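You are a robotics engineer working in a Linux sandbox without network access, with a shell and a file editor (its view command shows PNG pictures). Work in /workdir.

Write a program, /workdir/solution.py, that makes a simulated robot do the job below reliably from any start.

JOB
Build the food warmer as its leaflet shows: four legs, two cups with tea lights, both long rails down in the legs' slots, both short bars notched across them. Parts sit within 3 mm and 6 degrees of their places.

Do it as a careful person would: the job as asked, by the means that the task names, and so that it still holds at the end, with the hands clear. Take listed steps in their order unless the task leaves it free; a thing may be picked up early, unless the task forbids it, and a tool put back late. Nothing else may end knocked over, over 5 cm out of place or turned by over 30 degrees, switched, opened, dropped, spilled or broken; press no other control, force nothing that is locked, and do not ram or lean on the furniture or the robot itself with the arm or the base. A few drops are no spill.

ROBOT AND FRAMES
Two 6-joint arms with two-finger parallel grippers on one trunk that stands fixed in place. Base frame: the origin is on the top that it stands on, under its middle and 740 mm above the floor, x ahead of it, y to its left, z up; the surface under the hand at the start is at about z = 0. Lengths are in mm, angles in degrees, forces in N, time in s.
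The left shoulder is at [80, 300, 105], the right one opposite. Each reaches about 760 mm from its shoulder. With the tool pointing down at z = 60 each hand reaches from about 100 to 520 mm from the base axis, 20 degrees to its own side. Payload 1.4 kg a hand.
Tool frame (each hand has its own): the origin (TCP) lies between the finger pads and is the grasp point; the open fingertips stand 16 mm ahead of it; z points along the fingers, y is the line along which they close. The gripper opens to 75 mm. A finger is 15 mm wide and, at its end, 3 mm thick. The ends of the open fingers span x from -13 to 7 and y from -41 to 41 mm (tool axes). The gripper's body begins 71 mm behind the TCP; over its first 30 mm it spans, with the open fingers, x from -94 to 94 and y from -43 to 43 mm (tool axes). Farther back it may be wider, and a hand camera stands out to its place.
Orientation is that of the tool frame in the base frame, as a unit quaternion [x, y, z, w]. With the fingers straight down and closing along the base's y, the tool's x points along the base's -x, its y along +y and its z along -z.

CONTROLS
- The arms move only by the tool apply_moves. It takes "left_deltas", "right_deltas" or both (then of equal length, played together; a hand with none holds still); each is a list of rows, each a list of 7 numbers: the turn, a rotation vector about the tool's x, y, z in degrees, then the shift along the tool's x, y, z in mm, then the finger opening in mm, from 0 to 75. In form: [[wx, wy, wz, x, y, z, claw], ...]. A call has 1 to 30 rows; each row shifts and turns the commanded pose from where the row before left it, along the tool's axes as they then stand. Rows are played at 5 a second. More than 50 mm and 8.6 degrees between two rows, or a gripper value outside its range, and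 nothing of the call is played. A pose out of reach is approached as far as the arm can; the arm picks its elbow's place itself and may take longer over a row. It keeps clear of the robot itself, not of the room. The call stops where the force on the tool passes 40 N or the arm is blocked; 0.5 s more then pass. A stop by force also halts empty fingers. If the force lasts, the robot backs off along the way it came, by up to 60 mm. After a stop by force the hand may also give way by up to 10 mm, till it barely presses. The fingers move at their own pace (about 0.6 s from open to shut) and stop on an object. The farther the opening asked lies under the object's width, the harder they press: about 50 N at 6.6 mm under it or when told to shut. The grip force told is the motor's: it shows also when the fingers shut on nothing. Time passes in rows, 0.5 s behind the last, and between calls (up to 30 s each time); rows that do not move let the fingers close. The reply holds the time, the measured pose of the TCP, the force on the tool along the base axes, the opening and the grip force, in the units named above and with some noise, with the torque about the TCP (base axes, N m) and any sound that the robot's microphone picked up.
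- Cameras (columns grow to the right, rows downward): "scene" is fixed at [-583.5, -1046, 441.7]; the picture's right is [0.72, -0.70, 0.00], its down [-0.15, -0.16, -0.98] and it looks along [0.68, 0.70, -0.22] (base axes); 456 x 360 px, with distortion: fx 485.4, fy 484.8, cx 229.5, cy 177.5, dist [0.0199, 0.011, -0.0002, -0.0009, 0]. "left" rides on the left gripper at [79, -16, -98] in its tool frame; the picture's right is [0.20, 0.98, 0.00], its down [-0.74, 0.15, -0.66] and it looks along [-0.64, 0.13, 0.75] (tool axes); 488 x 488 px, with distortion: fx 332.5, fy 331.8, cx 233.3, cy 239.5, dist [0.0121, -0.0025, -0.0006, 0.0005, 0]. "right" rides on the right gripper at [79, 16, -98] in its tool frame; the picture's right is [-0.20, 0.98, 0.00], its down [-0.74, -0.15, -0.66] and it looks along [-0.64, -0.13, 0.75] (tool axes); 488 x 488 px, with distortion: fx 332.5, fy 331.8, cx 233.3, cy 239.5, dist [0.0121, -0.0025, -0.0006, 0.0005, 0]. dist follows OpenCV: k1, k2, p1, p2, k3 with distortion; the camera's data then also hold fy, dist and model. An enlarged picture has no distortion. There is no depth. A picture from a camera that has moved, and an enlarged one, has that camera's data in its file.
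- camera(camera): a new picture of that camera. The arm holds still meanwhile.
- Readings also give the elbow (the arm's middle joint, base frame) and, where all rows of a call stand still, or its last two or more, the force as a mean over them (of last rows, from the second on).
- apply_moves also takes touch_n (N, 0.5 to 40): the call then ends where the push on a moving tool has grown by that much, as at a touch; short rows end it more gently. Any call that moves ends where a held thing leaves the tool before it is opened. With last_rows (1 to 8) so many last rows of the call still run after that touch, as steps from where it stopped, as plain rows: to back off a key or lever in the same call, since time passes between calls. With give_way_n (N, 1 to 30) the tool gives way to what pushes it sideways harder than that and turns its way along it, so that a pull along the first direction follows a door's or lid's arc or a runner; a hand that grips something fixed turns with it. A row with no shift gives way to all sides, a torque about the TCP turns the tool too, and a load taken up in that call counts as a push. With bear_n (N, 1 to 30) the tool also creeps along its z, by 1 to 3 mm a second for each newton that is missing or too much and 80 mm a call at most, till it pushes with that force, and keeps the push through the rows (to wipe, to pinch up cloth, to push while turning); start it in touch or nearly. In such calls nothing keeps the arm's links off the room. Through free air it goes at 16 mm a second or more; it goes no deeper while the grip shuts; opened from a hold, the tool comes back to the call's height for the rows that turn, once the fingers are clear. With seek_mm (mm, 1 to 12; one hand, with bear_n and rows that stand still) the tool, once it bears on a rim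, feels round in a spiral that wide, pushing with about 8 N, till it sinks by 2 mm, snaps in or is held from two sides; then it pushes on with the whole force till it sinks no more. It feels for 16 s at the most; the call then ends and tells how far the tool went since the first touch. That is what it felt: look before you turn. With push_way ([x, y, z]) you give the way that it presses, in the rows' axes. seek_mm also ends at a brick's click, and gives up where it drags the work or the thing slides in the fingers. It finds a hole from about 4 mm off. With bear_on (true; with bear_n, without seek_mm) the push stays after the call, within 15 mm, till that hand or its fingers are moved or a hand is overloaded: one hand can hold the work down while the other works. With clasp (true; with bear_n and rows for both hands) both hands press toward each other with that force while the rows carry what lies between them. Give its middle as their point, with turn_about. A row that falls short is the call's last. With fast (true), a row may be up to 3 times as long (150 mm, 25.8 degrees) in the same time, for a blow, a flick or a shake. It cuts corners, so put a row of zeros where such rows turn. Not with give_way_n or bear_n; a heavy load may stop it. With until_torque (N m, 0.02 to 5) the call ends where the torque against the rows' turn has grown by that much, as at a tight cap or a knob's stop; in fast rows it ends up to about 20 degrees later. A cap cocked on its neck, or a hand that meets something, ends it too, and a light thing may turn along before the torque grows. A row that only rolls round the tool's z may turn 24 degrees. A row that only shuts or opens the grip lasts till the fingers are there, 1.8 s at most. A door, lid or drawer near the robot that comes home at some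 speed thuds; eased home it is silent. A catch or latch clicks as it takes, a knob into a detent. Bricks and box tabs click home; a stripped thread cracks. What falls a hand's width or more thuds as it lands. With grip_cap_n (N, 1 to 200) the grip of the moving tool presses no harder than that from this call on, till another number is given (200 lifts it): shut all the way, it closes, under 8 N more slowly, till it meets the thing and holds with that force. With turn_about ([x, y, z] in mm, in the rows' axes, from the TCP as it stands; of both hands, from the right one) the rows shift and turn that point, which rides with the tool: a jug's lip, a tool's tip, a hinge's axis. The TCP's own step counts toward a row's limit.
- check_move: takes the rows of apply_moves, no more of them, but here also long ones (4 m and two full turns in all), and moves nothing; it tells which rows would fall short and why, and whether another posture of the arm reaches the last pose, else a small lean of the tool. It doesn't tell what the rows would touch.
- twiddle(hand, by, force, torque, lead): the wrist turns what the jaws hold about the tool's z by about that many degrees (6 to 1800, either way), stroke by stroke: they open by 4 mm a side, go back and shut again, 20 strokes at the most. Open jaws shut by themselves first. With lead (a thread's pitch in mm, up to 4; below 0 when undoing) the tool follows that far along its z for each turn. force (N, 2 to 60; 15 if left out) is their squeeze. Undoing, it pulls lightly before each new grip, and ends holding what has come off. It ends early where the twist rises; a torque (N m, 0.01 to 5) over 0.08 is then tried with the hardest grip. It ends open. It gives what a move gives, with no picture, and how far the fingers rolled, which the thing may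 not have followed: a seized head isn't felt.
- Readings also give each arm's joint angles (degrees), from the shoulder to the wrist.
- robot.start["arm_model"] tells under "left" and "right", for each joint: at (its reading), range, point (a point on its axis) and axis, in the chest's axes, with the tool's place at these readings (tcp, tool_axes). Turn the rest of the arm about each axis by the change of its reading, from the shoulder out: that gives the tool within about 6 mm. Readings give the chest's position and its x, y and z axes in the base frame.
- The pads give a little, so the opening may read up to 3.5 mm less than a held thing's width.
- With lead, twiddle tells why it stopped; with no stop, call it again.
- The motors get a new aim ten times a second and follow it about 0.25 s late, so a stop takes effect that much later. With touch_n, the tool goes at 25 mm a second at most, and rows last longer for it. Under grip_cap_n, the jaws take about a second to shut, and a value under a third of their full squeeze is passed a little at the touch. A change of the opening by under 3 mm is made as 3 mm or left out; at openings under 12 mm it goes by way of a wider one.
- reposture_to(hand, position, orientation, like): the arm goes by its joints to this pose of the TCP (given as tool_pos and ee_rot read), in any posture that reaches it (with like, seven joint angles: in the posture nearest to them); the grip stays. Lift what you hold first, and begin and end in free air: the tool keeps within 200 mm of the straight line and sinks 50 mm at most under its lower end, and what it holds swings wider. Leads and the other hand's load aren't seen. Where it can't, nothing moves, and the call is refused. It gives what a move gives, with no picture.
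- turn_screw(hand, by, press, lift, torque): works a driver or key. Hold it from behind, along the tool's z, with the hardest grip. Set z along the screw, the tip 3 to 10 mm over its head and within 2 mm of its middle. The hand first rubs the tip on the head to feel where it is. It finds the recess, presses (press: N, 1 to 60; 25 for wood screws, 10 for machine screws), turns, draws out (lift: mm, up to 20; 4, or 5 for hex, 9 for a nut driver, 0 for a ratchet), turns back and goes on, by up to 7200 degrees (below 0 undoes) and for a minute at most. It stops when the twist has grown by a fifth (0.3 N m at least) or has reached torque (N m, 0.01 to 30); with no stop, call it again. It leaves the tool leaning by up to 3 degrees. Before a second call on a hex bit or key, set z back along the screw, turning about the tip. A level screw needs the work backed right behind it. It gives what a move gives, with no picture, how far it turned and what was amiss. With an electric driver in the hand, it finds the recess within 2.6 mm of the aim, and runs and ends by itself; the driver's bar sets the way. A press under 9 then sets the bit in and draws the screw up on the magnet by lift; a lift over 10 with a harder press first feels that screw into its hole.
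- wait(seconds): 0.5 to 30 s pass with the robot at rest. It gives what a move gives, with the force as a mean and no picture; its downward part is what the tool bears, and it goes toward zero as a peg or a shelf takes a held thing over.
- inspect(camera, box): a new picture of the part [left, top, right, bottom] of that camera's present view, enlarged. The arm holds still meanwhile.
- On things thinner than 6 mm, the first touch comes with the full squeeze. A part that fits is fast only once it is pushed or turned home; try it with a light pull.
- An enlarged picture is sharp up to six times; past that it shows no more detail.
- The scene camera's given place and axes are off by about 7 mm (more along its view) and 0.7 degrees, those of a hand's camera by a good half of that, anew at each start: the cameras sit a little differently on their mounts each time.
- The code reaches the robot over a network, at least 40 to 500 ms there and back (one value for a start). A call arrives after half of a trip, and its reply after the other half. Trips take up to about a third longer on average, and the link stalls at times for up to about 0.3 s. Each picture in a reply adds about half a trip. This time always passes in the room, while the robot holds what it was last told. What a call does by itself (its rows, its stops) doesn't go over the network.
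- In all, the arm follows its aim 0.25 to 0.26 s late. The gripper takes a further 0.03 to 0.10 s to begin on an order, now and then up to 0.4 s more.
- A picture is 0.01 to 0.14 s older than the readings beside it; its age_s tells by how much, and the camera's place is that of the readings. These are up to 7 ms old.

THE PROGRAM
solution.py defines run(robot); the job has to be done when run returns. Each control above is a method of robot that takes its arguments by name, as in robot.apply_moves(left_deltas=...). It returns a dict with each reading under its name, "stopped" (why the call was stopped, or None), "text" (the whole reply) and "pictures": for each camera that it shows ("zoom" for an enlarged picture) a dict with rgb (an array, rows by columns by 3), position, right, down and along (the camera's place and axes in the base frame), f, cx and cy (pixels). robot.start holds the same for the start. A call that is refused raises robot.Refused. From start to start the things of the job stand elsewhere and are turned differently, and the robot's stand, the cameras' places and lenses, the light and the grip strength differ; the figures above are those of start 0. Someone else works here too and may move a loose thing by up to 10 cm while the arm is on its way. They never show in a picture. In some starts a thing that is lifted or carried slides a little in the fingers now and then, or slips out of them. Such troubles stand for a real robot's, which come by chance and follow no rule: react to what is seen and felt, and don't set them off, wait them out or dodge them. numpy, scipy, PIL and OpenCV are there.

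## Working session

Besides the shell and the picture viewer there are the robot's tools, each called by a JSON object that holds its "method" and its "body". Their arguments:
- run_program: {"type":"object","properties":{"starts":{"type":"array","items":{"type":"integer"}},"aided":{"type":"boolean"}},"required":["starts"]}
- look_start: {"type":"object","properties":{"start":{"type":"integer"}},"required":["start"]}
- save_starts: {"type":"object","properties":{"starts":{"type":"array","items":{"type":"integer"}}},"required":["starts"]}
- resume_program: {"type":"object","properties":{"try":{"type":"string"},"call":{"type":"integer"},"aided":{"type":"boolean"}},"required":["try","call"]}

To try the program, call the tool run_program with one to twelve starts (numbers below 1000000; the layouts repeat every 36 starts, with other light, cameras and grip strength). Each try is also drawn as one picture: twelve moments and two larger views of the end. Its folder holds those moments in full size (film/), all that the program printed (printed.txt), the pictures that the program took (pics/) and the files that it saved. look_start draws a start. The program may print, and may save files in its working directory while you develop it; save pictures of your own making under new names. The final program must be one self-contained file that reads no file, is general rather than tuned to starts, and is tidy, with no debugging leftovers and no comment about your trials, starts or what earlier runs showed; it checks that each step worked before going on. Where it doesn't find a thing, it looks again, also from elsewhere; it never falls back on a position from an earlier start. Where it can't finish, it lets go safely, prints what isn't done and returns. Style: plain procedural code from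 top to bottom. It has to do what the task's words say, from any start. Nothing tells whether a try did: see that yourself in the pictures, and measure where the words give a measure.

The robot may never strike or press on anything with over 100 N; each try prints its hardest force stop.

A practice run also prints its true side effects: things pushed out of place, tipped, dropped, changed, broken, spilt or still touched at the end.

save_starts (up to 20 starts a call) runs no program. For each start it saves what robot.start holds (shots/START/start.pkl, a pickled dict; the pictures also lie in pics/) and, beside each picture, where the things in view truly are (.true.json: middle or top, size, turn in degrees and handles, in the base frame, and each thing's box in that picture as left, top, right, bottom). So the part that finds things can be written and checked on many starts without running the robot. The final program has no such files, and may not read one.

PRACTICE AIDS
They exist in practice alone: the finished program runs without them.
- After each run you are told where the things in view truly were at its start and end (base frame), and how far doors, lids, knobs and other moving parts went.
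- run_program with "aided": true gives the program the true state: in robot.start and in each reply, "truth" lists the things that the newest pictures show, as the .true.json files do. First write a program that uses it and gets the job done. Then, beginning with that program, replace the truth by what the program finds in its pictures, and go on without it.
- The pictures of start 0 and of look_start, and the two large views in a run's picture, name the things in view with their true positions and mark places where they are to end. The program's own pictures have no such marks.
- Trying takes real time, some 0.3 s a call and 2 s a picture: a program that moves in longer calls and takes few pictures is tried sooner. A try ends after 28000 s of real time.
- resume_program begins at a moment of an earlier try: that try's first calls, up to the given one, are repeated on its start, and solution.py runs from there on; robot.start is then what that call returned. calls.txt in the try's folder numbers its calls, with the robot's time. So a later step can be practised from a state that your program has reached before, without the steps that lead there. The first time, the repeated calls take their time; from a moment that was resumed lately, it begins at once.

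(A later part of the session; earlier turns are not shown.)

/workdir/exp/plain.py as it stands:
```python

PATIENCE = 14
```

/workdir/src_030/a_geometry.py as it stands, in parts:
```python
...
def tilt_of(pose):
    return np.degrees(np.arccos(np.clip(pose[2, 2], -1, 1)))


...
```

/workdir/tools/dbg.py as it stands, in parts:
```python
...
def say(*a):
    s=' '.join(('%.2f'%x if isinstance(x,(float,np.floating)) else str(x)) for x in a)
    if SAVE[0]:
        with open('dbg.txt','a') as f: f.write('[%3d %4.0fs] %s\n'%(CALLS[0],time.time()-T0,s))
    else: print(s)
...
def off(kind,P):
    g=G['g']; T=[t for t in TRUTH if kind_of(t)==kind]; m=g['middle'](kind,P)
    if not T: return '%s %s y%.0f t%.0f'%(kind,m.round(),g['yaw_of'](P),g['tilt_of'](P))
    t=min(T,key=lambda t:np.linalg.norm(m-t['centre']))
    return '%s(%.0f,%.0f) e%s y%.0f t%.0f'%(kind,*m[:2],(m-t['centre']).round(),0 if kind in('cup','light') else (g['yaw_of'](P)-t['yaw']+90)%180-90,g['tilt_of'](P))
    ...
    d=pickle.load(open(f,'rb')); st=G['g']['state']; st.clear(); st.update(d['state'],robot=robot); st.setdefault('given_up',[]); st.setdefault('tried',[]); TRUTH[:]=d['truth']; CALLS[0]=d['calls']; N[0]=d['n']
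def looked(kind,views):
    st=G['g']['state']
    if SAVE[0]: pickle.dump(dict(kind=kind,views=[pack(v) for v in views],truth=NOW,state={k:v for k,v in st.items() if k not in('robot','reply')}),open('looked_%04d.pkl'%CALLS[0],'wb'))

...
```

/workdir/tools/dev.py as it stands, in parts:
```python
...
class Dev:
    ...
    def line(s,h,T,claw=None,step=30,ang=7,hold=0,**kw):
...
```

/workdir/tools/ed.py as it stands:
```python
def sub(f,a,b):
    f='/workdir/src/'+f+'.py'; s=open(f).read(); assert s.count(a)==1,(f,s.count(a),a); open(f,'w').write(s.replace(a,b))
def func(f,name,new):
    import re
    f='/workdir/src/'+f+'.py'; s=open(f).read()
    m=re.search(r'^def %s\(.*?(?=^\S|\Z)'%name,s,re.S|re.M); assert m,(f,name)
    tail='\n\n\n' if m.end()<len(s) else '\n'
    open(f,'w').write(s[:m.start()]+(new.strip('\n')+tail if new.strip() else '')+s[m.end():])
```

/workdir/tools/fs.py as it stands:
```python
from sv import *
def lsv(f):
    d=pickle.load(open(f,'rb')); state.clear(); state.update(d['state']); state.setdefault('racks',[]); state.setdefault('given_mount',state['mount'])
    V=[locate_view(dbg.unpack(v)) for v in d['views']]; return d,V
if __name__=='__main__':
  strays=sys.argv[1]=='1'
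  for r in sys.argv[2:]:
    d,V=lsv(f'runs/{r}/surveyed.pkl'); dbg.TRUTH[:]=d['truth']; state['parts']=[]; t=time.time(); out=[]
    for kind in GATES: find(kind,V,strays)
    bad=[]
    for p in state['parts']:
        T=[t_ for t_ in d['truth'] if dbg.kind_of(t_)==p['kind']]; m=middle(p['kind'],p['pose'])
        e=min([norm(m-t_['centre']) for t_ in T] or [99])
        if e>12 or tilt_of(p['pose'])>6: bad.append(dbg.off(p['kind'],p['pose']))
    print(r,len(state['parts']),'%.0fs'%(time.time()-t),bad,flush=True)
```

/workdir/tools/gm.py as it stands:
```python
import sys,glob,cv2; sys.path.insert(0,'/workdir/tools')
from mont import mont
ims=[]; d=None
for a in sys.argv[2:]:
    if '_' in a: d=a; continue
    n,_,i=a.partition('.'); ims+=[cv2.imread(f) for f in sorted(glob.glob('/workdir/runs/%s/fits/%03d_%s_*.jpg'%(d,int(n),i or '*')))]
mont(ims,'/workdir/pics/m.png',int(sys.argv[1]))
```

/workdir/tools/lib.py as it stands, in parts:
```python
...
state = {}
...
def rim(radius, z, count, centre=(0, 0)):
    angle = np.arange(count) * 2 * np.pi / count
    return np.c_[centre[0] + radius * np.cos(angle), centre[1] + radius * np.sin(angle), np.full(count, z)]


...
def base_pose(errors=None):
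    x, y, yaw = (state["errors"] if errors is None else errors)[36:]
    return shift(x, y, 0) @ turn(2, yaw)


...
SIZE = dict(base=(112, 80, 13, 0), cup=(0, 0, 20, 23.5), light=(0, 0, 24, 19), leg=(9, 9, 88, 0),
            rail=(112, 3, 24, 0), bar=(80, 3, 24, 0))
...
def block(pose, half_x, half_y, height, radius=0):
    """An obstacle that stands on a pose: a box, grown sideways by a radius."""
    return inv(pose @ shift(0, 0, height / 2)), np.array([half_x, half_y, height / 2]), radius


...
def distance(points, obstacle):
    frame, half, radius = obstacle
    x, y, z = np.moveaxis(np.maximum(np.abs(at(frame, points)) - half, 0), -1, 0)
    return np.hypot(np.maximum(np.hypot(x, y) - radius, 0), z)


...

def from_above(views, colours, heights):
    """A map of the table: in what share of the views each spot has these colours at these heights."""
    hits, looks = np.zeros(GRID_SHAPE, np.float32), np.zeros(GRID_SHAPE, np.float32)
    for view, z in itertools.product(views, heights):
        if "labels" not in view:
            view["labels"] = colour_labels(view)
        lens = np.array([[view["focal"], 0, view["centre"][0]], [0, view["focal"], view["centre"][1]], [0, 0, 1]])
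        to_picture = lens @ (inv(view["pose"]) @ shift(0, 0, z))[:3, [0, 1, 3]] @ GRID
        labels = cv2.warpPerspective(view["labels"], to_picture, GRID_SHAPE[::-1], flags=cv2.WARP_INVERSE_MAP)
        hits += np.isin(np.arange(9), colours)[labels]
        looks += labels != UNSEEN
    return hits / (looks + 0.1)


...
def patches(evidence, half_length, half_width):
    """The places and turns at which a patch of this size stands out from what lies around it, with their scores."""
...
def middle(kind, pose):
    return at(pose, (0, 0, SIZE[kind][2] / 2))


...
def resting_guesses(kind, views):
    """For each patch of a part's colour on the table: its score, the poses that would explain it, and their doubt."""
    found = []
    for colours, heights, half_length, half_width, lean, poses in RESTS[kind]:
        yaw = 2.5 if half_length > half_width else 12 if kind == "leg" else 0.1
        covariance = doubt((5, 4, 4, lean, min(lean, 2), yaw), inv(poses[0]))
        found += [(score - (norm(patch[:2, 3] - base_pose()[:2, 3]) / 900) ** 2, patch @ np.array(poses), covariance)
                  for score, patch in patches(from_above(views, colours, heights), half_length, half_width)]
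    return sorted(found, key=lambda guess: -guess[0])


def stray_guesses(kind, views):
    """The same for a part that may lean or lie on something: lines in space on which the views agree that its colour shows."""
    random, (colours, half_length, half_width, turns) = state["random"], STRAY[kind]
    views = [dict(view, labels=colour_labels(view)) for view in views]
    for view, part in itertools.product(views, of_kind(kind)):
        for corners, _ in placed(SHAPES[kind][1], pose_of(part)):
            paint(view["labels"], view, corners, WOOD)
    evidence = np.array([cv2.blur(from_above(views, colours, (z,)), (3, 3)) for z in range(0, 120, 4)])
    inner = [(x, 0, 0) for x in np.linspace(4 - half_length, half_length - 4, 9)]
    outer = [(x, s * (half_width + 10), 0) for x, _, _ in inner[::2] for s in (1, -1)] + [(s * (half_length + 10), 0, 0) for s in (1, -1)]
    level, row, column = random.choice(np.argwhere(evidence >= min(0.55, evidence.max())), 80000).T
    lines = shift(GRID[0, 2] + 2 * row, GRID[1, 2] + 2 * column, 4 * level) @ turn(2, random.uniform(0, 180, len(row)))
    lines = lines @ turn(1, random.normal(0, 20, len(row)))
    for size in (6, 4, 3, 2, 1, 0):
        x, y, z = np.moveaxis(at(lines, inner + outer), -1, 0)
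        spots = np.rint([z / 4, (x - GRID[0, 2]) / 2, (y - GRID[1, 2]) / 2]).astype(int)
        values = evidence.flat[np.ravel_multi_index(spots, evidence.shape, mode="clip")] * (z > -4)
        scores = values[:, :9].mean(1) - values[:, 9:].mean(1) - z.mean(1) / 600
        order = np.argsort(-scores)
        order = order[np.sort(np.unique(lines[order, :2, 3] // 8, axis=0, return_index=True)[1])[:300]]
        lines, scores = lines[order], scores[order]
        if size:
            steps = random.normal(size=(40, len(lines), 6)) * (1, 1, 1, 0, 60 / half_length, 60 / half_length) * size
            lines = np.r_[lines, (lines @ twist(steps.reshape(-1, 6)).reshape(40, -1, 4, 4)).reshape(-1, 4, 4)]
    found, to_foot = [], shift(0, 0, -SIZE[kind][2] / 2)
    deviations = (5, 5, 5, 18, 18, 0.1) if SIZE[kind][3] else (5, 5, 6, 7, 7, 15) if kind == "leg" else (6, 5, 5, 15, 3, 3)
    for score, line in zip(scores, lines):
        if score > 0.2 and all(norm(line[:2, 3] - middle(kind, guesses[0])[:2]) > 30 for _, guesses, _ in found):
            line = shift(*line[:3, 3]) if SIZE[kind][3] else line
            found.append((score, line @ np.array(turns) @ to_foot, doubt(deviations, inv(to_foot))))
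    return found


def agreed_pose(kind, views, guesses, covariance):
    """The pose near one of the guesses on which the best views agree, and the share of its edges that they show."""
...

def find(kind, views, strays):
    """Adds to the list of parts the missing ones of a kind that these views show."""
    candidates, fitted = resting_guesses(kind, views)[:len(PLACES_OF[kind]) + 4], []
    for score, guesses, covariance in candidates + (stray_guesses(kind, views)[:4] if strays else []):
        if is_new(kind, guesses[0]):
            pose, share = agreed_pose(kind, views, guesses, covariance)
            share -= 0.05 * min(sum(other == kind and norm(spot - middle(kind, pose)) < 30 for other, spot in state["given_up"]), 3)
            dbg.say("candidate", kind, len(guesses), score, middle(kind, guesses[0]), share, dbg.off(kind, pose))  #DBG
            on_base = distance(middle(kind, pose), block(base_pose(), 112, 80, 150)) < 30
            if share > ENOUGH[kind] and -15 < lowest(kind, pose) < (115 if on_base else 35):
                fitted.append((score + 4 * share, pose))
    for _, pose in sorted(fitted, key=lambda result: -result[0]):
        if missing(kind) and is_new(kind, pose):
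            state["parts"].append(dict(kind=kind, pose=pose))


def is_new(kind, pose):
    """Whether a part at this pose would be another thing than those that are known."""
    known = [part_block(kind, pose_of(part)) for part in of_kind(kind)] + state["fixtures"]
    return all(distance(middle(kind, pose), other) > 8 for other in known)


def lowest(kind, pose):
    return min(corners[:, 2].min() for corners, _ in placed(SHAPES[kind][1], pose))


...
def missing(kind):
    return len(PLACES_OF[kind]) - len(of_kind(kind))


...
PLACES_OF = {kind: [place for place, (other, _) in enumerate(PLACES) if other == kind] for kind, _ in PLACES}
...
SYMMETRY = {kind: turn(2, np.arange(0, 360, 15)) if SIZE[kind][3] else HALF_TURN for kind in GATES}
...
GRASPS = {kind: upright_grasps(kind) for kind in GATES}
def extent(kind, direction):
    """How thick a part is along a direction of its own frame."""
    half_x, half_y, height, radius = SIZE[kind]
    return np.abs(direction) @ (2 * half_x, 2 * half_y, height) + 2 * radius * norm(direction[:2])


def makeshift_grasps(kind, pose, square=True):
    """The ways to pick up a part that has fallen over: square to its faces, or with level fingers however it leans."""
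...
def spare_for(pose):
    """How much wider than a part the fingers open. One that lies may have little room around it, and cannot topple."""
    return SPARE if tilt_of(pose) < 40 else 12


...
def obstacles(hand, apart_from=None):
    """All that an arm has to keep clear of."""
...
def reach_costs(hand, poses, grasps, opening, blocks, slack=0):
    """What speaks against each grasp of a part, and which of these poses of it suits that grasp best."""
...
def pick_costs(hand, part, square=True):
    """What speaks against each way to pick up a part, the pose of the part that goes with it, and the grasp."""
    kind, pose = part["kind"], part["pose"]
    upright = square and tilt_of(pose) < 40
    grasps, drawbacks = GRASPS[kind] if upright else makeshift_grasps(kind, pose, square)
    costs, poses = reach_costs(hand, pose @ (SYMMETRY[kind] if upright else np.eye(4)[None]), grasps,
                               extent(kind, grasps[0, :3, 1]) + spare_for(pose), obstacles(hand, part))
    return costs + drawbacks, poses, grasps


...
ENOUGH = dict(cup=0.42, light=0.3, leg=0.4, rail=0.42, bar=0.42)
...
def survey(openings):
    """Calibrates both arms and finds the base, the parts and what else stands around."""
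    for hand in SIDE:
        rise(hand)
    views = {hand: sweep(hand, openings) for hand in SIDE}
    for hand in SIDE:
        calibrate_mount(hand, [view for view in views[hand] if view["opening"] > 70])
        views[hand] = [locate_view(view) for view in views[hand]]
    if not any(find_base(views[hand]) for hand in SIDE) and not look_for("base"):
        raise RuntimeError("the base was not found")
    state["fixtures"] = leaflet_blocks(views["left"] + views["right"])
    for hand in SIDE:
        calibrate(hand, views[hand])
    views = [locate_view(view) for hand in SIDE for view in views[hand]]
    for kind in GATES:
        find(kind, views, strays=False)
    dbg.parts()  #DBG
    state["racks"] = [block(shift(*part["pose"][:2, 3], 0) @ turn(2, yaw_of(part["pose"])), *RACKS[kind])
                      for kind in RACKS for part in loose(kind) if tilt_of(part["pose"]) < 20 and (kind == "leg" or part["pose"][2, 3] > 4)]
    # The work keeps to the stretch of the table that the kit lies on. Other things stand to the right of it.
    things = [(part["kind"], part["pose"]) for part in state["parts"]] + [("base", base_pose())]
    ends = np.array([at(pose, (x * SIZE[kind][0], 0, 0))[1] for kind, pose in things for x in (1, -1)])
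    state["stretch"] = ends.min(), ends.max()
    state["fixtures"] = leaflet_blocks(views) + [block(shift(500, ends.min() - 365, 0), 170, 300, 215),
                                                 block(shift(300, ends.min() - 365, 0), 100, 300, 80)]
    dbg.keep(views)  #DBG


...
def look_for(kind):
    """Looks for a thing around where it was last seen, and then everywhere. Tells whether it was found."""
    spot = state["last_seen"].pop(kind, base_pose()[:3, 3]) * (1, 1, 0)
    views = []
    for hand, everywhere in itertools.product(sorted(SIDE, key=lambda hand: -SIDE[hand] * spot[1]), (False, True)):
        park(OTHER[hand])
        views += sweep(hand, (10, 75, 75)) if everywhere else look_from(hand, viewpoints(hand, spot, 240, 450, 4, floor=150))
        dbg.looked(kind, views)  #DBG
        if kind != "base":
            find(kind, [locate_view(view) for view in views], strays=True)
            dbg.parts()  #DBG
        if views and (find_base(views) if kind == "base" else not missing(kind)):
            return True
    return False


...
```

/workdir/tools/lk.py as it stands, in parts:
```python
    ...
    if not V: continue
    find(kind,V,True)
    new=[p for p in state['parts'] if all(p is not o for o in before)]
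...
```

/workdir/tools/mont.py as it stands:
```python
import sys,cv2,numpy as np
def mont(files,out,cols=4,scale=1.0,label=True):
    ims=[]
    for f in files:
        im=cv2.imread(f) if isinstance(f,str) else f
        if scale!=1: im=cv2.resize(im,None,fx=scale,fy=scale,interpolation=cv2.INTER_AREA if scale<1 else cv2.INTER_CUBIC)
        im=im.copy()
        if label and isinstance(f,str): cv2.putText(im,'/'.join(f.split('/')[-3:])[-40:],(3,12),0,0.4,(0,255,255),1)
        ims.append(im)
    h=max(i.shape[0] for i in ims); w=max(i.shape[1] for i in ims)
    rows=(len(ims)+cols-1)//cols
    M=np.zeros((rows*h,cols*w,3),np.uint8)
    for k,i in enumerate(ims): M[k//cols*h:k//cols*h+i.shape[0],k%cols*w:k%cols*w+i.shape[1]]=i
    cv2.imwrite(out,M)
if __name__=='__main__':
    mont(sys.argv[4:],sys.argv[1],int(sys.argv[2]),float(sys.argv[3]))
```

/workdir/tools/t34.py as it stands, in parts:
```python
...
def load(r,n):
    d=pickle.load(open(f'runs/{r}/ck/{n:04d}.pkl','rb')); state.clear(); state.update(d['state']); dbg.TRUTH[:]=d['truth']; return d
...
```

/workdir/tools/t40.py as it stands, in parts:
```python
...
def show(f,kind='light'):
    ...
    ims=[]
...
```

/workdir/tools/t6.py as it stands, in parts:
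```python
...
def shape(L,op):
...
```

View /workdir/pics/m.png

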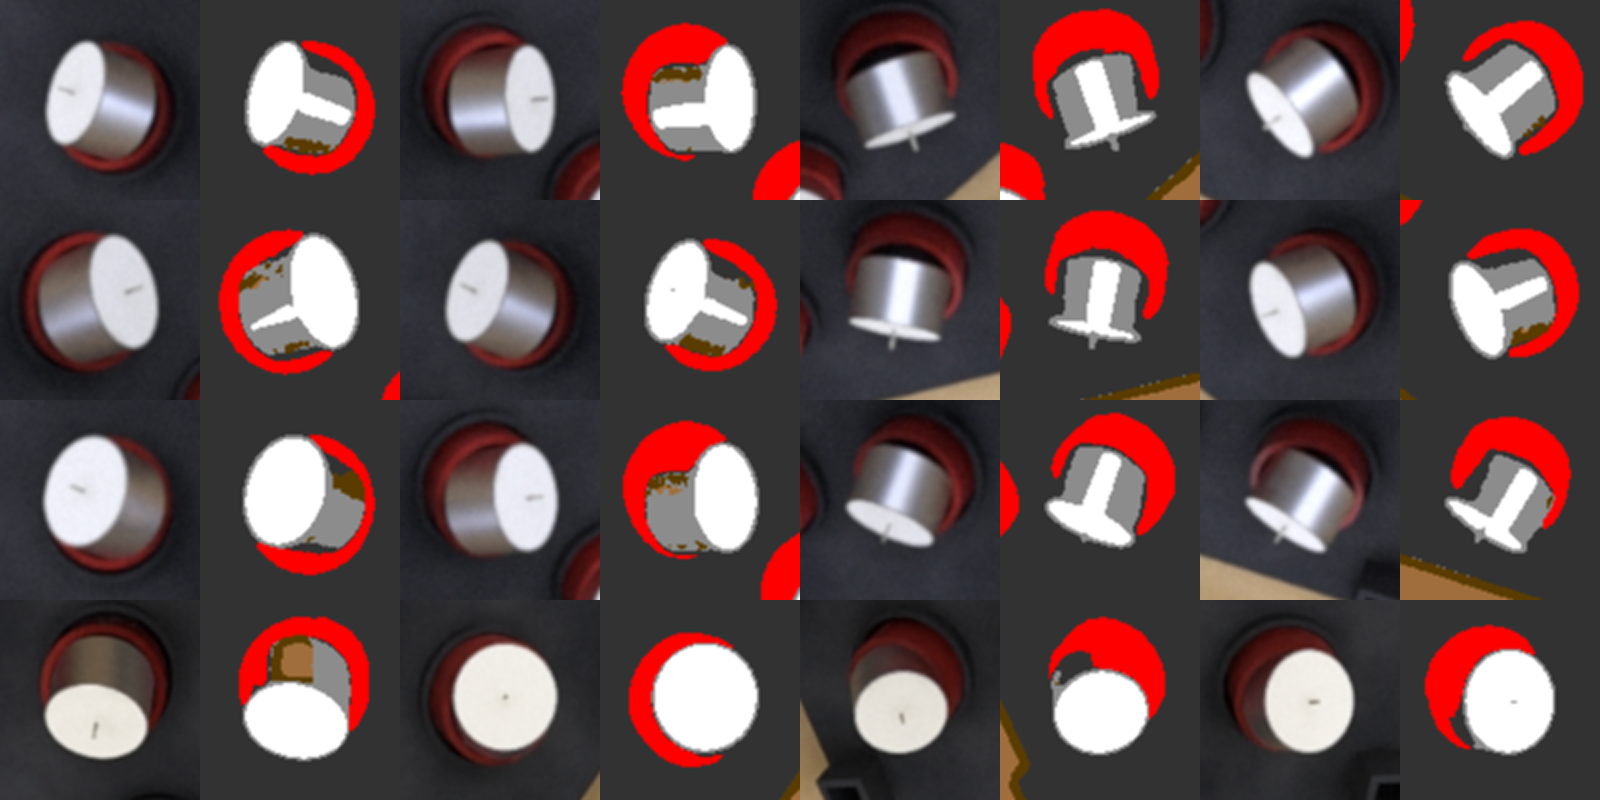

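```bash
cd /workdir && python - <<'EOF'
import sys; sys.path.insert(0,'tools')
from ed import *
sub('f_find','def from_above(views, colours, heights):','def from_above(views, colours, heights, caution=0.1):')
sub('f_find','return hits / (looks + 0.1)','return hits / (looks + caution)')
sub('f_find','from_above(views, colours, (z,)), (3, 3))','from_above(views, colours, (z,), 0.4), (3, 3))')
sub('f_find','''    inner = [(x, 0, 0) for x in np.linspace(4 - half_length, half_length - 4, 9)]
    outer = [(x, s * (half_width + 10), 0) for x, _, _ in inner[::2] for s in (1, -1)] + [(s * (half_length + 10), 0, 0) for s in (1, -1)]
''','''    inner = [(x, 0, 0) for x in np.linspace(4 - half_length, half_length - 4, 9)]
    outer = [(x, s * (half_width + 10), 0) for x, _, _ in inner[::2] for s in (1, -1)] + [(s * (half_length + 10), 0, 0) for s in (1, -1)]
    if SIZE[kind][3]:
        inner, outer = list(rim(half_width - 4, 0, 7)) + [(0, 0, 10), (0, 0, -10)], list(rim(half_width + 12, 0, 12))
''')
sub('f_find','''        if score > 0.2 and all(norm(line[:2, 3] - middle(kind, guesses[0])[:2]) > 30 for _, guesses, _ in found):''',
'''        if score > 0.2 and all(norm((line[:3, 3] - middle(kind, guesses[0])) * (1, 1, 0.8)) > 30 for _, guesses, _ in found):''')
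sub('f_find','''        found += [(score - (norm(patch[:2, 3] - base_pose()[:2, 3]) / 900) ** 2, patch @ np.array(poses), covariance)
                  for score, patch in patches(from_above(views, colours, heights), half_length, half_width)]
    return sorted(found, key=lambda guess: -guess[0])''','''        found += [(score, patch @ np.array(poses), covariance)
                  for score, patch in patches(from_above(views, colours, heights), half_length, half_width)]
    return found''')
sub('f_find','''def find(kind, views, strays):
    """Adds to the list of parts the missing ones of a kind that these views show."""
    candidates, fitted = resting_guesses(kind, views)[:len(PLACES_OF[kind]) + 4], []
    for score, guesses, covariance in candidates + (stray_guesses(kind, views)[:4] if strays else []):
        if is_new(kind, guesses[0]):
            pose, share = agreed_pose(kind, views, guesses, covariance)
            share -= 0.05 * min(sum(other == kind and norm(spot - middle(kind, pose)) < 30 for other, spot in state["given_up"]), 3)
            dbg.say("candidate", kind, len(guesses), score, middle(kind, guesses[0]), share, dbg.off(kind, pose))  #DBG
            on_base = distance(middle(kind, pose), block(base_pose(), 112, 80, 150)) < 30
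            if share > ENOUGH[kind] and -15 < lowest(kind, pose) < (115 if on_base else 35):
                fitted.append((score + 4 * share, pose))
''','''def likeliest(kind, candidates, spot, count):
    """The best few candidates for a missing part, those near a spot first."""
    candidates = [(score - (norm((middle(kind, guesses[0]) - spot)[:2]) / 900) ** 2, guesses, covariance)
                  for score, guesses, covariance in candidates if is_new(kind, guesses[0])]
    return sorted(candidates, key=lambda candidate: -candidate[0])[:count]


def find(kind, views, spot, strays):
    """Adds to the list of parts the missing ones of a kind that these views show."""
    candidates, fitted = likeliest(kind, resting_guesses(kind, views), spot, missing(kind) + 4), []
    for score, guesses, covariance in candidates + (likeliest(kind, stray_guesses(kind, views), spot, 4) if strays else []):
        pose, share = agreed_pose(kind, views, guesses, covariance)
        share -= 0.05 * min(sum(other == kind and norm(point - middle(kind, pose)) < 30 for other, point in state["given_up"]), 3)
        dbg.say("candidate", kind, len(guesses), score, middle(kind, guesses[0]), share, dbg.off(kind, pose))  #DBG
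        on_base = distance(middle(kind, pose), block(base_pose(), 112, 80, 150)) < 30
        if share > ENOUGH[kind] and -15 < lowest(kind, pose) < (115 if on_base else 35):
            fitted.append((score + 4 * share, pose))
''')
sub('i_look','find(kind, views, strays=False)','find(kind, views, base_pose()[:3, 3], strays=False)')
sub('i_look','for view in views], strays=True)','for view in views], spot, strays=True)')
sub('i_look','dbg.looked(kind, views)','dbg.looked(kind, views, spot)')
EOF
sed -i "s/def looked(kind,views):/def looked(kind,views,spot=None):/; s/dict(kind=kind,views=\[pack(v) for v in views\],truth=NOW/dict(kind=kind,spot=spot,views=[pack(v) for v in views],truth=NOW/" tools/dbg.py
sed -i "s/find(kind,V,True)/find(kind,V,d.get('spot',([p for k,p in d['state'].get('given_up',[]) if k==kind] or [base_pose()[:3,3]])[-1]),True)/" tools/lk.py
sed -i "s/find(kind,V,strays)/find(kind,V,base_pose()[:3,3],strays)/" tools/fs.py
python tools/build.py exp/plain.py >/dev/null; python tools/t40.py | grep -v rest; (python tools/lk.py cup,light '030*' 0/2 > /tmp/a.txt 2>&1 &  python tools/lk.py cup,light '030*' 1/2 > /tmp/b.txt 2>&1; wait); cat /tmp/a.txt /tmp/b.txt | sort
```

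```text
runs/030_start36/looked_0214.pkl [341.0, 59.0, 40.0] 42 53.0
stray [(0.84, array([343.,  56.,  39.])), (0.82, array([360.,  44.,   6.])), (0.75, array([ 498., -117.,   -0.])), (0.7, array([ 506., -240.,    5.])), (0.7, array([ 624., -121.,    5.])), (0.66, array([522., 486.,   5.]))]
runs/030_start36/looked_0353.pkl [341.0, 58.0, 40.0] 40 54.0
stray [(0.87, array([360.,  48.,   8.])), (0.79, array([334.,  60.,  51.])), (0.73, array([ 495., -116.,    5.])), (0.67, array([383., 552.,   6.])), (0.66, array([676., 185.,  31.])), (0.64, array([646., 181.,  43.]))]
runs/030_start36/looked_0480.pkl [341.0, 58.0, 39.0] 38 53.0
stray [(0.81, array([344.,  59.,  41.])), (0.79, array([ 548., -114.,    4.])), (0.68, array([ 503., -153.,    7.])), (0.67, array([ 510., -121.,   -2.])), (0.67, array([ 498., -210.,    4.])), (0.63, array([ 59., 417.,   6.]))]
runs/030_start48/looked_0217.pkl [278.0, 11.0, 38.0] 30 -86.0
stray [(0.83, array([280.,  15.,  41.])), (0.72, array([497., -97.,   0.])), (0.71, array([18.,  3.,  6.])), (0.7, array([ 15., -34.,   4.])), (0.7, array([ 506., -200.,    5.])), (0.69, array([563., -92.,   4.]))]
030_start36/0214 4 21s ['light(340,59) e[-1. -0. -1.] y0 t43'] TRUE [317 365  12]t0 [341  59  40]t42
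030_start36/0230 4 12s ['light(342,58) e[ 1. -1. -1.] y0 t43'] TRUE [341  59  40]t42
030_start36/0256 15 18s ['light(342,58) e[ 1. -1. -1.] y0 t43'] TRUE [341  59  40]t42
030_start36/0265 19 20s ['light(340,58) e[-1. -1.  1.] y0 t43'] TRUE [341  59  40]t42
030_start36/0279 4 19s [] TRUE [341  59  40]t42
030_start36/0304 15 21s ['light(344,56) e[ 3. -3. -7.] y0 t42'] TRUE [341  59  40]t42
030_start36/0313 4 16s ['light(340,59) e[-1.  0.  0.] y0 t43'] TRUE [341  59  40]t42
030_start36/0353 4 18s ['light(340,59) e[-1.  1.  1.] y0 t41'] TRUE [341  58  40]t40
030_start36/0362 4 19s ['light(341,59) e[0. 1. 1.] y0 t41'] TRUE [341  58  40]t40
030_start36/0372 4 19s ['light(342,59) e[ 1.  1. -2.] y0 t41'] TRUE [341  58  40]t40
030_start36/0397 15 20s ['light(341,59) e[ 0.  1. -1.] y0 t41'] TRUE [341  58  40]t40
030_start36/0406 19 22s ['light(341,59) e[0. 1. 1.] y0 t41'] TRUE [341  58  40]t40
030_start36/0432 30 22s ['light(341,59) e[0. 1. 0.] y0 t41'] TRUE [341  58  40]t40
030_start36/0441 4 16s ['light(341,58) e[ 0. -0. -1.] y0 t40'] TRUE [341  58  40]t40
030_start36/0480 4 16s ['light(340,58) e[-1.  0. -1.] y0 t39'] TRUE [341  58  39]t38
030_start36/0505 15 20s ['light(341,57) e[ 0. -1. -0.] y0 t38'] TRUE [341  58  39]t38
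030_start36/0513 19 21s ['light(341,58) e[ 0. -0.  0.] y0 t39'] TRUE [341  58  39]t38
030_start36/0539 30 21s ['light(341,58) e[ 0. -0.  0.] y0 t39'] TRUE [341  58  39]t38
030_start36/0548 4 15s ['light(340,58) e[-1.  0. -1.] y0 t38'] TRUE [341  58  39]t38
030_start36/0573 15 17s ['light(341,58) e[-0.  0. -1.] y0 t38'] TRUE [341  58  39]t38
030_start36/0582 19 21s ['light(339,59) e[-2.  1.  1.] y0 t39'] TRUE [341  58  39]t38
030_start36/0607 30 22s ['light(339,59) e[-2.  1.  1.] y0 t39'] TRUE [341  58  39]t38
030_start39/0105 4 33s ['cup(309,225) e[ 1.  2. -3.] y0 t1'] TRUE [308 223  10]t0
030_start39/0203 4 24s ['light(328,317) e[ 3.  5. -5.] y0 t2'] TRUE [331 312  12]t0 [325 312  12]t0
030_start39/0260 4 16s ['light(307,199) e[ 2.  1. -4.] y0 t2'] TRUE [317  62  47]t0 [325 312  12]t0 [305 198  12]t180
030_start39/0288 4 20s ['light(376,23) e[ 1.  2. -0.] y0 t2'] TRUE [305 198  12]t180 [375  21  25]t180
030_start41/0144 4 30s ['cup(557,390) e[ 4.  1. -4.] y0 t0'] TRUE [333 176  34]t1 [553 389  10]t0
030_start43/0177 4 27s ['light(132,-63) e[-1. -2. -4.] y0 t1'] TRUE [134 -66  12]t0 [133 -61  12]t0
030_start43/0242 4 15s ['light(332,253) e[ 1.  2. -5.] y0 t1'] TRUE [343 -12  48]t1 [303 296  12]t0 [331 251  12]t0
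030_start48/0105 4 30s ['cup(311,172) e[ 2.  5. -5.] y0 t153'] TRUE [291 265  10]t0 [309 167  19]t29
030_start48/0217 4 14s ['light(277,10) e[-1. -1. -0.] y0 t30'] TRUE [320 362  12]t0 [274   4  84]t1 [278  11  38]t30
030_start48/0248 4 13s ['light(277,16) e[ 1.  6. -7.] y0 t30'] TRUE [276  10  38]t29
```

```bash
cd /workdir && python - <<'EOF'
import sys; sys.path.insert(0,'tools')
from ed import *
sub('g_plan','''    upright = square and tilt_of(pose) < 40
    grasps, drawbacks = GRASPS[kind] if upright else makeshift_grasps(kind, pose, square)
    costs, poses = reach_costs(hand, pose @ (SYMMETRY[kind] if upright else np.eye(4)[None]), grasps,
                               extent(kind, grasps[0, :3, 1]) + spare_for(pose), obstacles(hand, part))
''','''    upright = square and tilt_of(pose) < (60 if SIZE[kind][3] else 40)
    grasps, drawbacks = GRASPS[kind] if upright else makeshift_grasps(kind, pose, square)
    poses = pose @ SYMMETRY[kind] if upright else pose[None]
    slants = np.abs(poses[:, 2, 1])
    costs, poses = reach_costs(hand, poses[slants < slants.min() + 0.15], grasps,
                               extent(kind, grasps[0, :3, 1]) + spare_for(pose), obstacles(hand, part))
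''')
EOF
cat src/a_geometry.py | sed -n 1,173p; cat src/e_room.py; cat exp/map2.py; ls runs/028_start28/film; grep -n "bar" runs/028_start28/dbg.txt | tail -20 | cut -c1-220
```

```text
"""Builds the food warmer: cups, tea lights, legs, rails and bars, in the order of its leaflet.

Poses are 4 x 4 matrices in the base frame, in mm and degrees. Parts are found by their colour and
measured by fitting their edges to the hand cameras' pictures. A part's frame lies in the middle of its
underside, with x along its length or its slot.
"""
import itertools

import cv2
import numpy as np
from numpy.linalg import inv, norm
from scipy.spatial import ConvexHull, cKDTree
from scipy.spatial.transform import Rotation

SIDE = {"left": 1, "right": -1}
OTHER = {"left": "right", "right": "left"}
CORNERS = ((1, 1), (-1, 1), (-1, -1), (1, -1))
state = {}


# ---------------------------------------------------------------- poses and solids

def turn(axis, degrees):
    """A turn about axis 0, 1 or 2. Like shift, it also takes arrays."""
    angle = np.radians(degrees)
    i, j = (axis + 1) % 3, (axis + 2) % 3
    pose = np.tile(np.eye(4), np.shape(angle) + (1, 1))
    pose[..., i, i] = pose[..., j, j] = np.cos(angle)
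    pose[..., j, i] = np.sin(angle)
    pose[..., i, j] = -np.sin(angle)
    return pose


def shift(x, y, z):
    pose = np.tile(np.eye(4), np.broadcast(x, y, z).shape + (1, 1))
    pose[..., 0, 3], pose[..., 1, 3], pose[..., 2, 3] = x, y, z
    return pose


def twist(step):
    """The pose for a shift and a rotation vector, six numbers in all."""
    step = np.asarray(step, float)
    pose = shift(step[..., 0], step[..., 1], step[..., 2])
    pose[..., :3, :3] = Rotation.from_rotvec(np.radians(step[..., 3:])).as_matrix()
    return pose


def untwist(pose):
    return np.concatenate([pose[..., :3, 3], np.degrees(Rotation.from_matrix(pose[..., :3, :3]).as_rotvec())], -1)


def at(pose, points):
    """Points given in the frame of a pose (or of each of many), seen from outside."""
    points = np.asarray(points, float)
    if pose.ndim == 2:
        return points @ pose[:3, :3].T + pose[:3, 3]
    return points @ pose[..., :3, :3].swapaxes(-1, -2) + pose[..., None, :3, 3]


def unit(vectors):
    return vectors / np.maximum(norm(vectors, axis=-1, keepdims=True), 1e-9)


def yaw_of(pose):
    return np.degrees(np.arctan2(pose[1, 0], pose[0, 0]))


def tilt_of(pose):
    return np.degrees(np.arccos(np.clip(pose[2, 2], -1, 1)))


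def carry_over(pose):
    """Takes a small twist from the frame of the pose into the outer frame."""
    axes = pose[:3, :3]
    return np.block([[axes, np.radians(np.cross(pose[:3, 3], axes.T).T)], [np.zeros((3, 3)), axes]])


def doubt(deviations, frame=np.eye(4)):
    """The covariance of a twist that has these deviations in the given frame."""
    carry = carry_over(frame)
    return carry @ np.diag(np.square(deviations)) @ carry.T


def narrower(first, second):
    """What is left of two independent doubts."""
    return inv(inv(first + 1e-6 * np.eye(6)) + inv(second + 1e-6 * np.eye(6)))


def box(low, high):
    """A solid is convex and is kept as its corners and its planes (normal, distance)."""
    low, high = np.minimum(low, high), np.maximum(low, high)
    corners = np.array(list(itertools.product(*zip(low, high))), float)
    return corners, np.c_[np.r_[np.eye(3), -np.eye(3)], np.r_[high, -low]]


def hull(corners):
    planes = np.unique(ConvexHull(corners).equations.round(4), axis=0)
    return np.array(corners, float), planes * [1, 1, 1, -1]


def rim(radius, z, count, centre=(0, 0)):
    angle = np.arange(count) * 2 * np.pi / count
    return np.c_[centre[0] + radius * np.cos(angle), centre[1] + radius * np.sin(angle), np.full(count, z)]


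def drum(radius, low, high, centre=(0, 0), count=16):
    return hull(np.r_[rim(radius, low, count, centre), rim(radius, high, count, centre)])


def placed(solids, pose):
    moved = []
    for corners, planes in solids:
        normals = planes[:, :3] @ pose[:3, :3].T
        moved.append((at(pose, corners), np.c_[normals, planes[:, 3] + normals @ pose[:3, 3]]))
    return moved


def hidden(points, eye, solids, grow):
    """Which of the points lie behind a solid as seen from the eye."""
    result = np.zeros(len(points), bool)
    for _, planes in solids:
        rate = (points - eye) @ planes[:, :3].T
        rate[np.abs(rate) < 1e-9] = 1e-9
        cut = (planes[:, 3] + grow - planes[:, :3] @ eye) / rate
        result |= np.where(rate < 0, cut, 0).max(1) < np.where(rate > 0, cut, 1).min(1).clip(max=1)
    return result


# ---------------------------------------------------------------- the arms

UPPER_ARM, FOREARM, FOREARM_ANGLE = 264, np.hypot(245, 60), np.arctan2(60, 245)
FLANGE_TO_TOOL = turn(1, 90) @ shift(44, 0, 166.3)
LOWEST, HIGHEST = np.array([-140, -87, -65, -87.5, -87.5, -117.5]), np.array([140, 117, 84, 87.5, 87.5, 117.5])
TOOL_DOWN = turn(1, 180)


def links(hand, joints):
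    """The frames of elbow, wrist, hand root and tool at these joint angles."""
    q = np.moveaxis(joints, -1, 0)
    elbow = shift(60, 300 * SIDE[hand], 105) @ turn(2, q[0]) @ shift(20, 0, 0) @ turn(1, q[1]) @ shift(0, 0, UPPER_ARM)
    wrist = elbow @ turn(1, q[2]) @ shift(245, 0, 60)
    root = wrist @ turn(1, q[3]) @ shift(74, 0, 0)
    return elbow, wrist, root, root @ turn(2, q[4]) @ turn(0, q[5]) @ FLANGE_TO_TOOL


def forward(hand, joints):
    return links(hand, joints)[3]


def inverse(hand, pose):
    """The joint angles for a pose of the tool, or for each of many. A stretched elbow is past its limit."""
    flange = shift(-60, -300 * SIDE[hand], -105) @ pose @ inv(FLANGE_TO_TOOL)
    swing = np.arctan2(flange[..., 1, 3], flange[..., 0, 3])
    flange = turn(2, -np.degrees(swing)) @ flange
    side = np.arcsin(np.clip(flange[..., 1, 0], -1, 1))
    pitch = np.arctan2(-flange[..., 2, 0], flange[..., 0, 0])
    roll = np.arctan2(-flange[..., 1, 2], flange[..., 1, 1])
    out, up = flange[..., 0, 3] - 20 - 74 * np.cos(pitch), flange[..., 2, 3] + 74 * np.sin(pitch)
    bend = np.arccos(np.clip((out ** 2 + up ** 2 - UPPER_ARM ** 2 - FOREARM ** 2) / (2 * UPPER_ARM * FOREARM), -1, 1))
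    shoulder = np.arctan2(out, up) - np.arctan2(FOREARM * np.sin(bend), UPPER_ARM + FOREARM * np.cos(bend))
    elbow = bend + FOREARM_ANGLE - np.pi / 2
    return np.degrees(np.stack([swing, shoulder, elbow, pitch - shoulder - elbow, side, roll], -1))


def joint_room(joints):
    """How many degrees the nearest joint limit is away. The elbow's limit lies short of the stretch."""
    return np.minimum(joints - LOWEST, HIGHEST - joints).min(-1)


def limited(joints, margin=0):
    """Joint angles brought within their limits. An arm that would stretch too far draws its wrist straight back."""
    excess = (LOWEST[2] + margin - joints[..., 2:3]).clip(0)
    return (joints + excess * (0, -0.49, 1, -0.51, 0, 0)).clip(LOWEST + margin, HIGHEST - margin)


# ---------------------------------------------------------------- keeping clear

SIZE = dict(base=(112, 80, 13, 0), cup=(0, 0, 20, 23.5), light=(0, 0, 24, 19), leg=(9, 9, 88, 0),
            rail=(112, 3, 24, 0), bar=(80, 3, 24, 0))
BODY_BALLS = 37


def block(pose, half_x, half_y, height, radius=0):
    """An obstacle that stands on a pose: a box, grown sideways by a radius."""
    return inv(pose @ shift(0, 0, height / 2)), np.array([half_x, half_y, height / 2]), radius


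def part_block(kind, pose):
    return block(pose, *SIZE[kind])


def distance(points, obstacle):
    frame, half, radius = obstacle
    x, y, z = np.moveaxis(np.maximum(np.abs(at(frame, points)) - half, 0), -1, 0)
    return np.hypot(np.maximum(np.hypot(x, y) - radius, 0), z)


def hand_balls(hand, opening):
    """Balls (x, y, z, radius) that fill the fingers, the gripper and its camera, in the tool frame."""
    balls = [(x, y, -71, 10) for x in np.linspace(-86, 0, 6) for y in np.linspace(-34, 34, 5)]
    balls += [(-44, 0, z, 32) for z in (-100, -130, -160)] + [(x, -8 * SIDE[hand], -118, 12) for x in (10, 30, 50)]
    balls.append((86, -16 * SIDE[hand], -112, 26))
    for z, back, radius in ((14.5, -13, 1.5), (9, -18, 2), (3, -23, 2.7), (-4, -29, 3.5), (-12, -35, 4.7), (-22, -46, 6.5),
                            (-34, -60, 9), (-50, -94, 11.5)):
        for x in np.linspace(back + radius, 7.5 - radius, 6):
            balls += [(x, s * (opening / 2 + radius), z, radius) for s in (1, -1)]
    return np.array(balls)


def part_balls(kind, pose):
    half_x, half_y, height, radius = SIZE[kind]
    flat = rim(radius - 8, 0, 8)[:, :2] if radius else [(x, 0) for x in np.linspace(half_y - half_x, half_x - half_y, half_x // 4)]
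    size = 8 if radius else half_y
    points = [(x, y, z) for x, y in flat for z in np.linspace(size, height - size, height // 10)]
    return np.c_[at(pose, points), np.full(len(points), size)]


def arm_balls(hand, joints):
    """Balls along an arm's links, from the middle of the upper arm to the wrist, for each row of joint angles."""
    elbow, wrist, root, _ = links(hand, joints)
    points = np.concatenate([at(elbow, [(0, 0, -100), (0, 0, -50), (0, 0, 0)]),
                             at(elbow, [(x, 0, 60) for x in (50, 100, 150, 200, 245)]),
                             at(root, [(-40, 0, 30), (0, 0, 0), (0, 0, 55)])], -2)
    return points, np.full(points.shape[-2], 42)


def clearance(hand, joints, balls, obstacles):
    """For each row of joint readings: how far arm and balls stay from the obstacles, and how low each ball gets."""
    foot, offsets, _ = arm_errors(hand)
    arm, sizes = arm_balls(hand, joints + offsets)
    points = np.concatenate([at(true_pose(hand, joints), balls[:, :3]), at(foot, arm)], 1)
    sizes = np.r_[balls[:, 3], sizes]
    gaps = np.full(len(joints), 100.0)
    middle = points[:, :len(balls)].mean(1)
    reach = (norm(points[0, :len(balls)] - middle[0], axis=1) + balls[:, 3]).max()
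    for obstacle in obstacles:
        gaps = np.minimum(gaps, (distance(points[:, len(balls):], obstacle) - sizes[len(balls):]).min(1))
        near = distance(middle, obstacle) < reach + 30
        gaps[near] = np.minimum(gaps[near], (distance(points[near], obstacle) - sizes).min(1))
    return gaps, (points[..., 2] - sizes)[:, :len(balls)]


def raised(hand, joints, heights):
    """The joint angles with the tool higher by each of these heights, leaning outward where the wrist needs it."""
    poses = shift(0, 0, np.asarray(heights, float)) @ forward(hand, joints)
    for _ in range(5):
        angles = inverse(hand, poses)
        lean = 0.45 * np.maximum(angles[:, 3] - max(HIGHEST[3] - 3, joints[3]), 0)
        poses[:, :3, :3] = (turn(2, angles[:, 0]) @ turn(1, -lean) @ turn(2, -angles[:, 0]) @ poses)[:, :3, :3]
    return limited(inverse(hand, poses))


def run(robot):
    import pickle
    begin(robot)
    for hand in SIDE:
        rise(hand)
    keep = {k: state[k] for k in ("aim", "joints", "robot")}
    state.update(pickle.load(open("/workdir/runs/028_start28/ck/0548.pkl", "rb"))["state"], **keep)
    part, out = loose("bar")[0], []
    grasps = np.array([s @ tip_grasp(shift(x, 0, 14), t) for s in HALF_TURN for x in (-72, -62, -40, -12, 12, 40, 62, 72) for t in range(-63, 70, 7)])
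    for hand in SIDE:
        tools = part["pose"] @ grasps
        Q = readings_for(hand, tools)
        gaps, lows = clearance(hand, Q, hand_balls(hand, 26), obstacles(hand, part))
        for i in np.flatnonzero((joint_room(Q) > 0) & (lows.min(1) > 0)):
            path = np.r_[np.linspace(parked(hand), raised(hand, Q[i], [150])[0], 6), raised(hand, Q[i], np.arange(120, -1, -10))]
            poses = forward(hand, path)
            rows = [[*s[3:], *s[:3], 26] for s in untwist(inv(poses[:-1]) @ poses[1:]).tolist()]
            text = robot.check_move(**{hand + "_deltas": rows})["text"]
            out.append((hand, Q[i], tools[i], gaps[i], text))
    pickle.dump(out, open("map2.pkl", "wb"))
00_0s.png
01_37s.png
02_71s.png
03_148s.png
04_244s.png
05_342s.png
06_484s.png
07_672s.png
08_882s.png
09_1088s.png
10_1277s.png
11_1448s.png
788:[656 1671s] jobs bar []
789:[656 1671s] detours bar [('left', np.float64(56.6))]
791:[660 1679s] fit 424 bar share 0.69 off [-1.47 -0.19 -5.05 -0.12 -1.14 -0.46] sd [2.02 0.25 0.96 0.34 0.38 0.14]
792:[661 1681s] fit 425 bar share 0.65 off [-6.15 -0.55  2.83 -0.57  0.54  0.25] sd [0.43 0.04 0.18 0.09 0.06 0.02]
793:[661 1681s] sight 0.65 bar(129,-281) e[-2. -9. -1.] y-0 t1
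797:[666 1688s] jobs bar []
798:[666 1688s] detours bar [('left', np.float64(61.1))]
800:[670 1696s] fit 426 bar share 0.71 off [-0.22 -0.47 -0.98 -0.08  0.38  0.06] sd [1.53 0.22 0.62 0.34 0.31 0.14]
801:[671 1698s] fit 427 bar share 0.75 off [-1.32  0.1   0.77  0.08  0.16  0.09] sd [0.24 0.03 0.09 0.07 0.04 0.02]
802:[671 1698s] sight 0.75 bar(128,-275) e[-3. -3.  1.] y0 t0
806:[676 1705s] jobs bar []
807:[676 1706s] detours bar [('left', np.float64(61.8))]
809:[680 1713s] fit 428 bar share 0.67 off [ 3.31 -0.1  -0.08 -0.06  0.18 -0.01] sd [1.57 0.23 0.79 0.33 0.34 0.14]
810:[681 1716s] fit 429 bar share 0.74 off [ 1.3   0.29 -0.17 -0.07 -0.22 -0.01] sd [0.3  0.04 0.14 0.09 0.05 0.02]
811:[681 1716s] sight 0.74 bar(128,-275) e[-3. -3.  1.] y0 t0
815:[687 1725s] jobs bar []
816:[687 1725s] detours bar [('left', np.float64(64.4))]
818:[690 1733s] fit 430 bar share 0.66 off [-0.94  1.15 -2.84 -0.16 -0.92 -0.21] sd [1.88 0.25 0.72 0.35 0.34 0.15]
819:[691 1735s] fit 431 bar share 0.73 off [-5.39 -0.32  2.13 -0.22  0.63  0.25] sd [0.28 0.03 0.1  0.08 0.04 0.02]
820:[691 1735s] sight 0.73 bar(129,-278) e[-2. -6. -0.] y0 t1
```

{"method": "look_start", "body": {"start": 28}}

```text
time: 0.0
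left_tool_pos: [400.7, 292.5, 108.9]
left_ee_rot: [-0.005, 1.0, -0.01, 0.003]
left_wrist_force: [-0.8, 0.2, 0.4]
left_ft_torque: [-0.01, -0.01, 0.01]
left_opening: 75.0
left_gripper_force: 0.0
left_joint angles: [0.5, 24.8, 0.0, 77.9, 76.9, 88.8, 1.1]
left_elbow: [191.1, 299.1, 344.9]
right_tool_pos: [398.7, -293.0, 133.7]
right_ee_rot: [0.001, 1.0, 0.011, 0.012]
right_wrist_force: [1.2, -0.5, 0.5]
right_ft_torque: [0.03, 0.0, -0.03]
right_opening: 75.0
right_gripper_force: 0.0
right_joint angles: [0.5, 23.7, 0.0, 73.6, 81.3, 88.7, 0.6]
right_elbow: [185.9, -298.9, 347.0]
chest position: [-0.0, 0.3, 105.0]
chest axes: [[1.0, 0.0, 0.0], [0.0, 1.0, 0.0], [0.0, 0.0, 1.0]]
pictures: runs/031_start28/pics/000_scene.png, runs/031_start28/pics/000_right.png, runs/031_start28/pics/000_left.png
```

```bash
cd /workdir && python -c "
import cv2,glob,numpy as np
a=cv2.imread('runs/028_start28/film/11_1448s.png'); b=cv2.imread('runs/028_start28/film/00_0s.png'); print(a.shape)
h=600
cv2.imwrite('pics/m.png',np.hstack([cv2.resize(x,None,fx=h/x.shape[0],fy=h/x.shape[0]) for x in (b,a)]))
"; python tools/gm.py 3 028_start28 424.0 428.0 430.0 2>&1 | tail -1; cp pics/m.png pics/m2.png; python -c "
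import cv2,glob,numpy as np
a=cv2.imread('/workdir/runs/028_start28/film/11_1448s.png'); b=cv2.imread('/workdir/runs/028_start28/film/00_0s.png'); c=cv2.imread('/workdir/pics/m2.png')
h=500
t=np.hstack([cv2.resize(x,None,fx=h/x.shape[0],fy=h/x.shape[0]) for x in (b,a)]); c=cv2.resize(c,(t.shape[1],int(c.shape[0]*t.shape[1]/c.shape[1])))
cv2.imwrite('/workdir/pics/m.png',np.vstack([t,c]))
"; python - <<'EOF'
import json,glob
for f in sorted(glob.glob('/workdir/shots/28/pics/*.true.json')):
    for t in json.load(open(f)):
        if 'bar' in t['name']: print(f[-22:],t['name'],t['centre'],t['size'],t['yaw'])
EOF
```

```text
(400, 640, 3)Traceback (most recent call last):
  File "<stdin>", line 4, in <module>
TypeError: string indices must be integers, not 'str'
```

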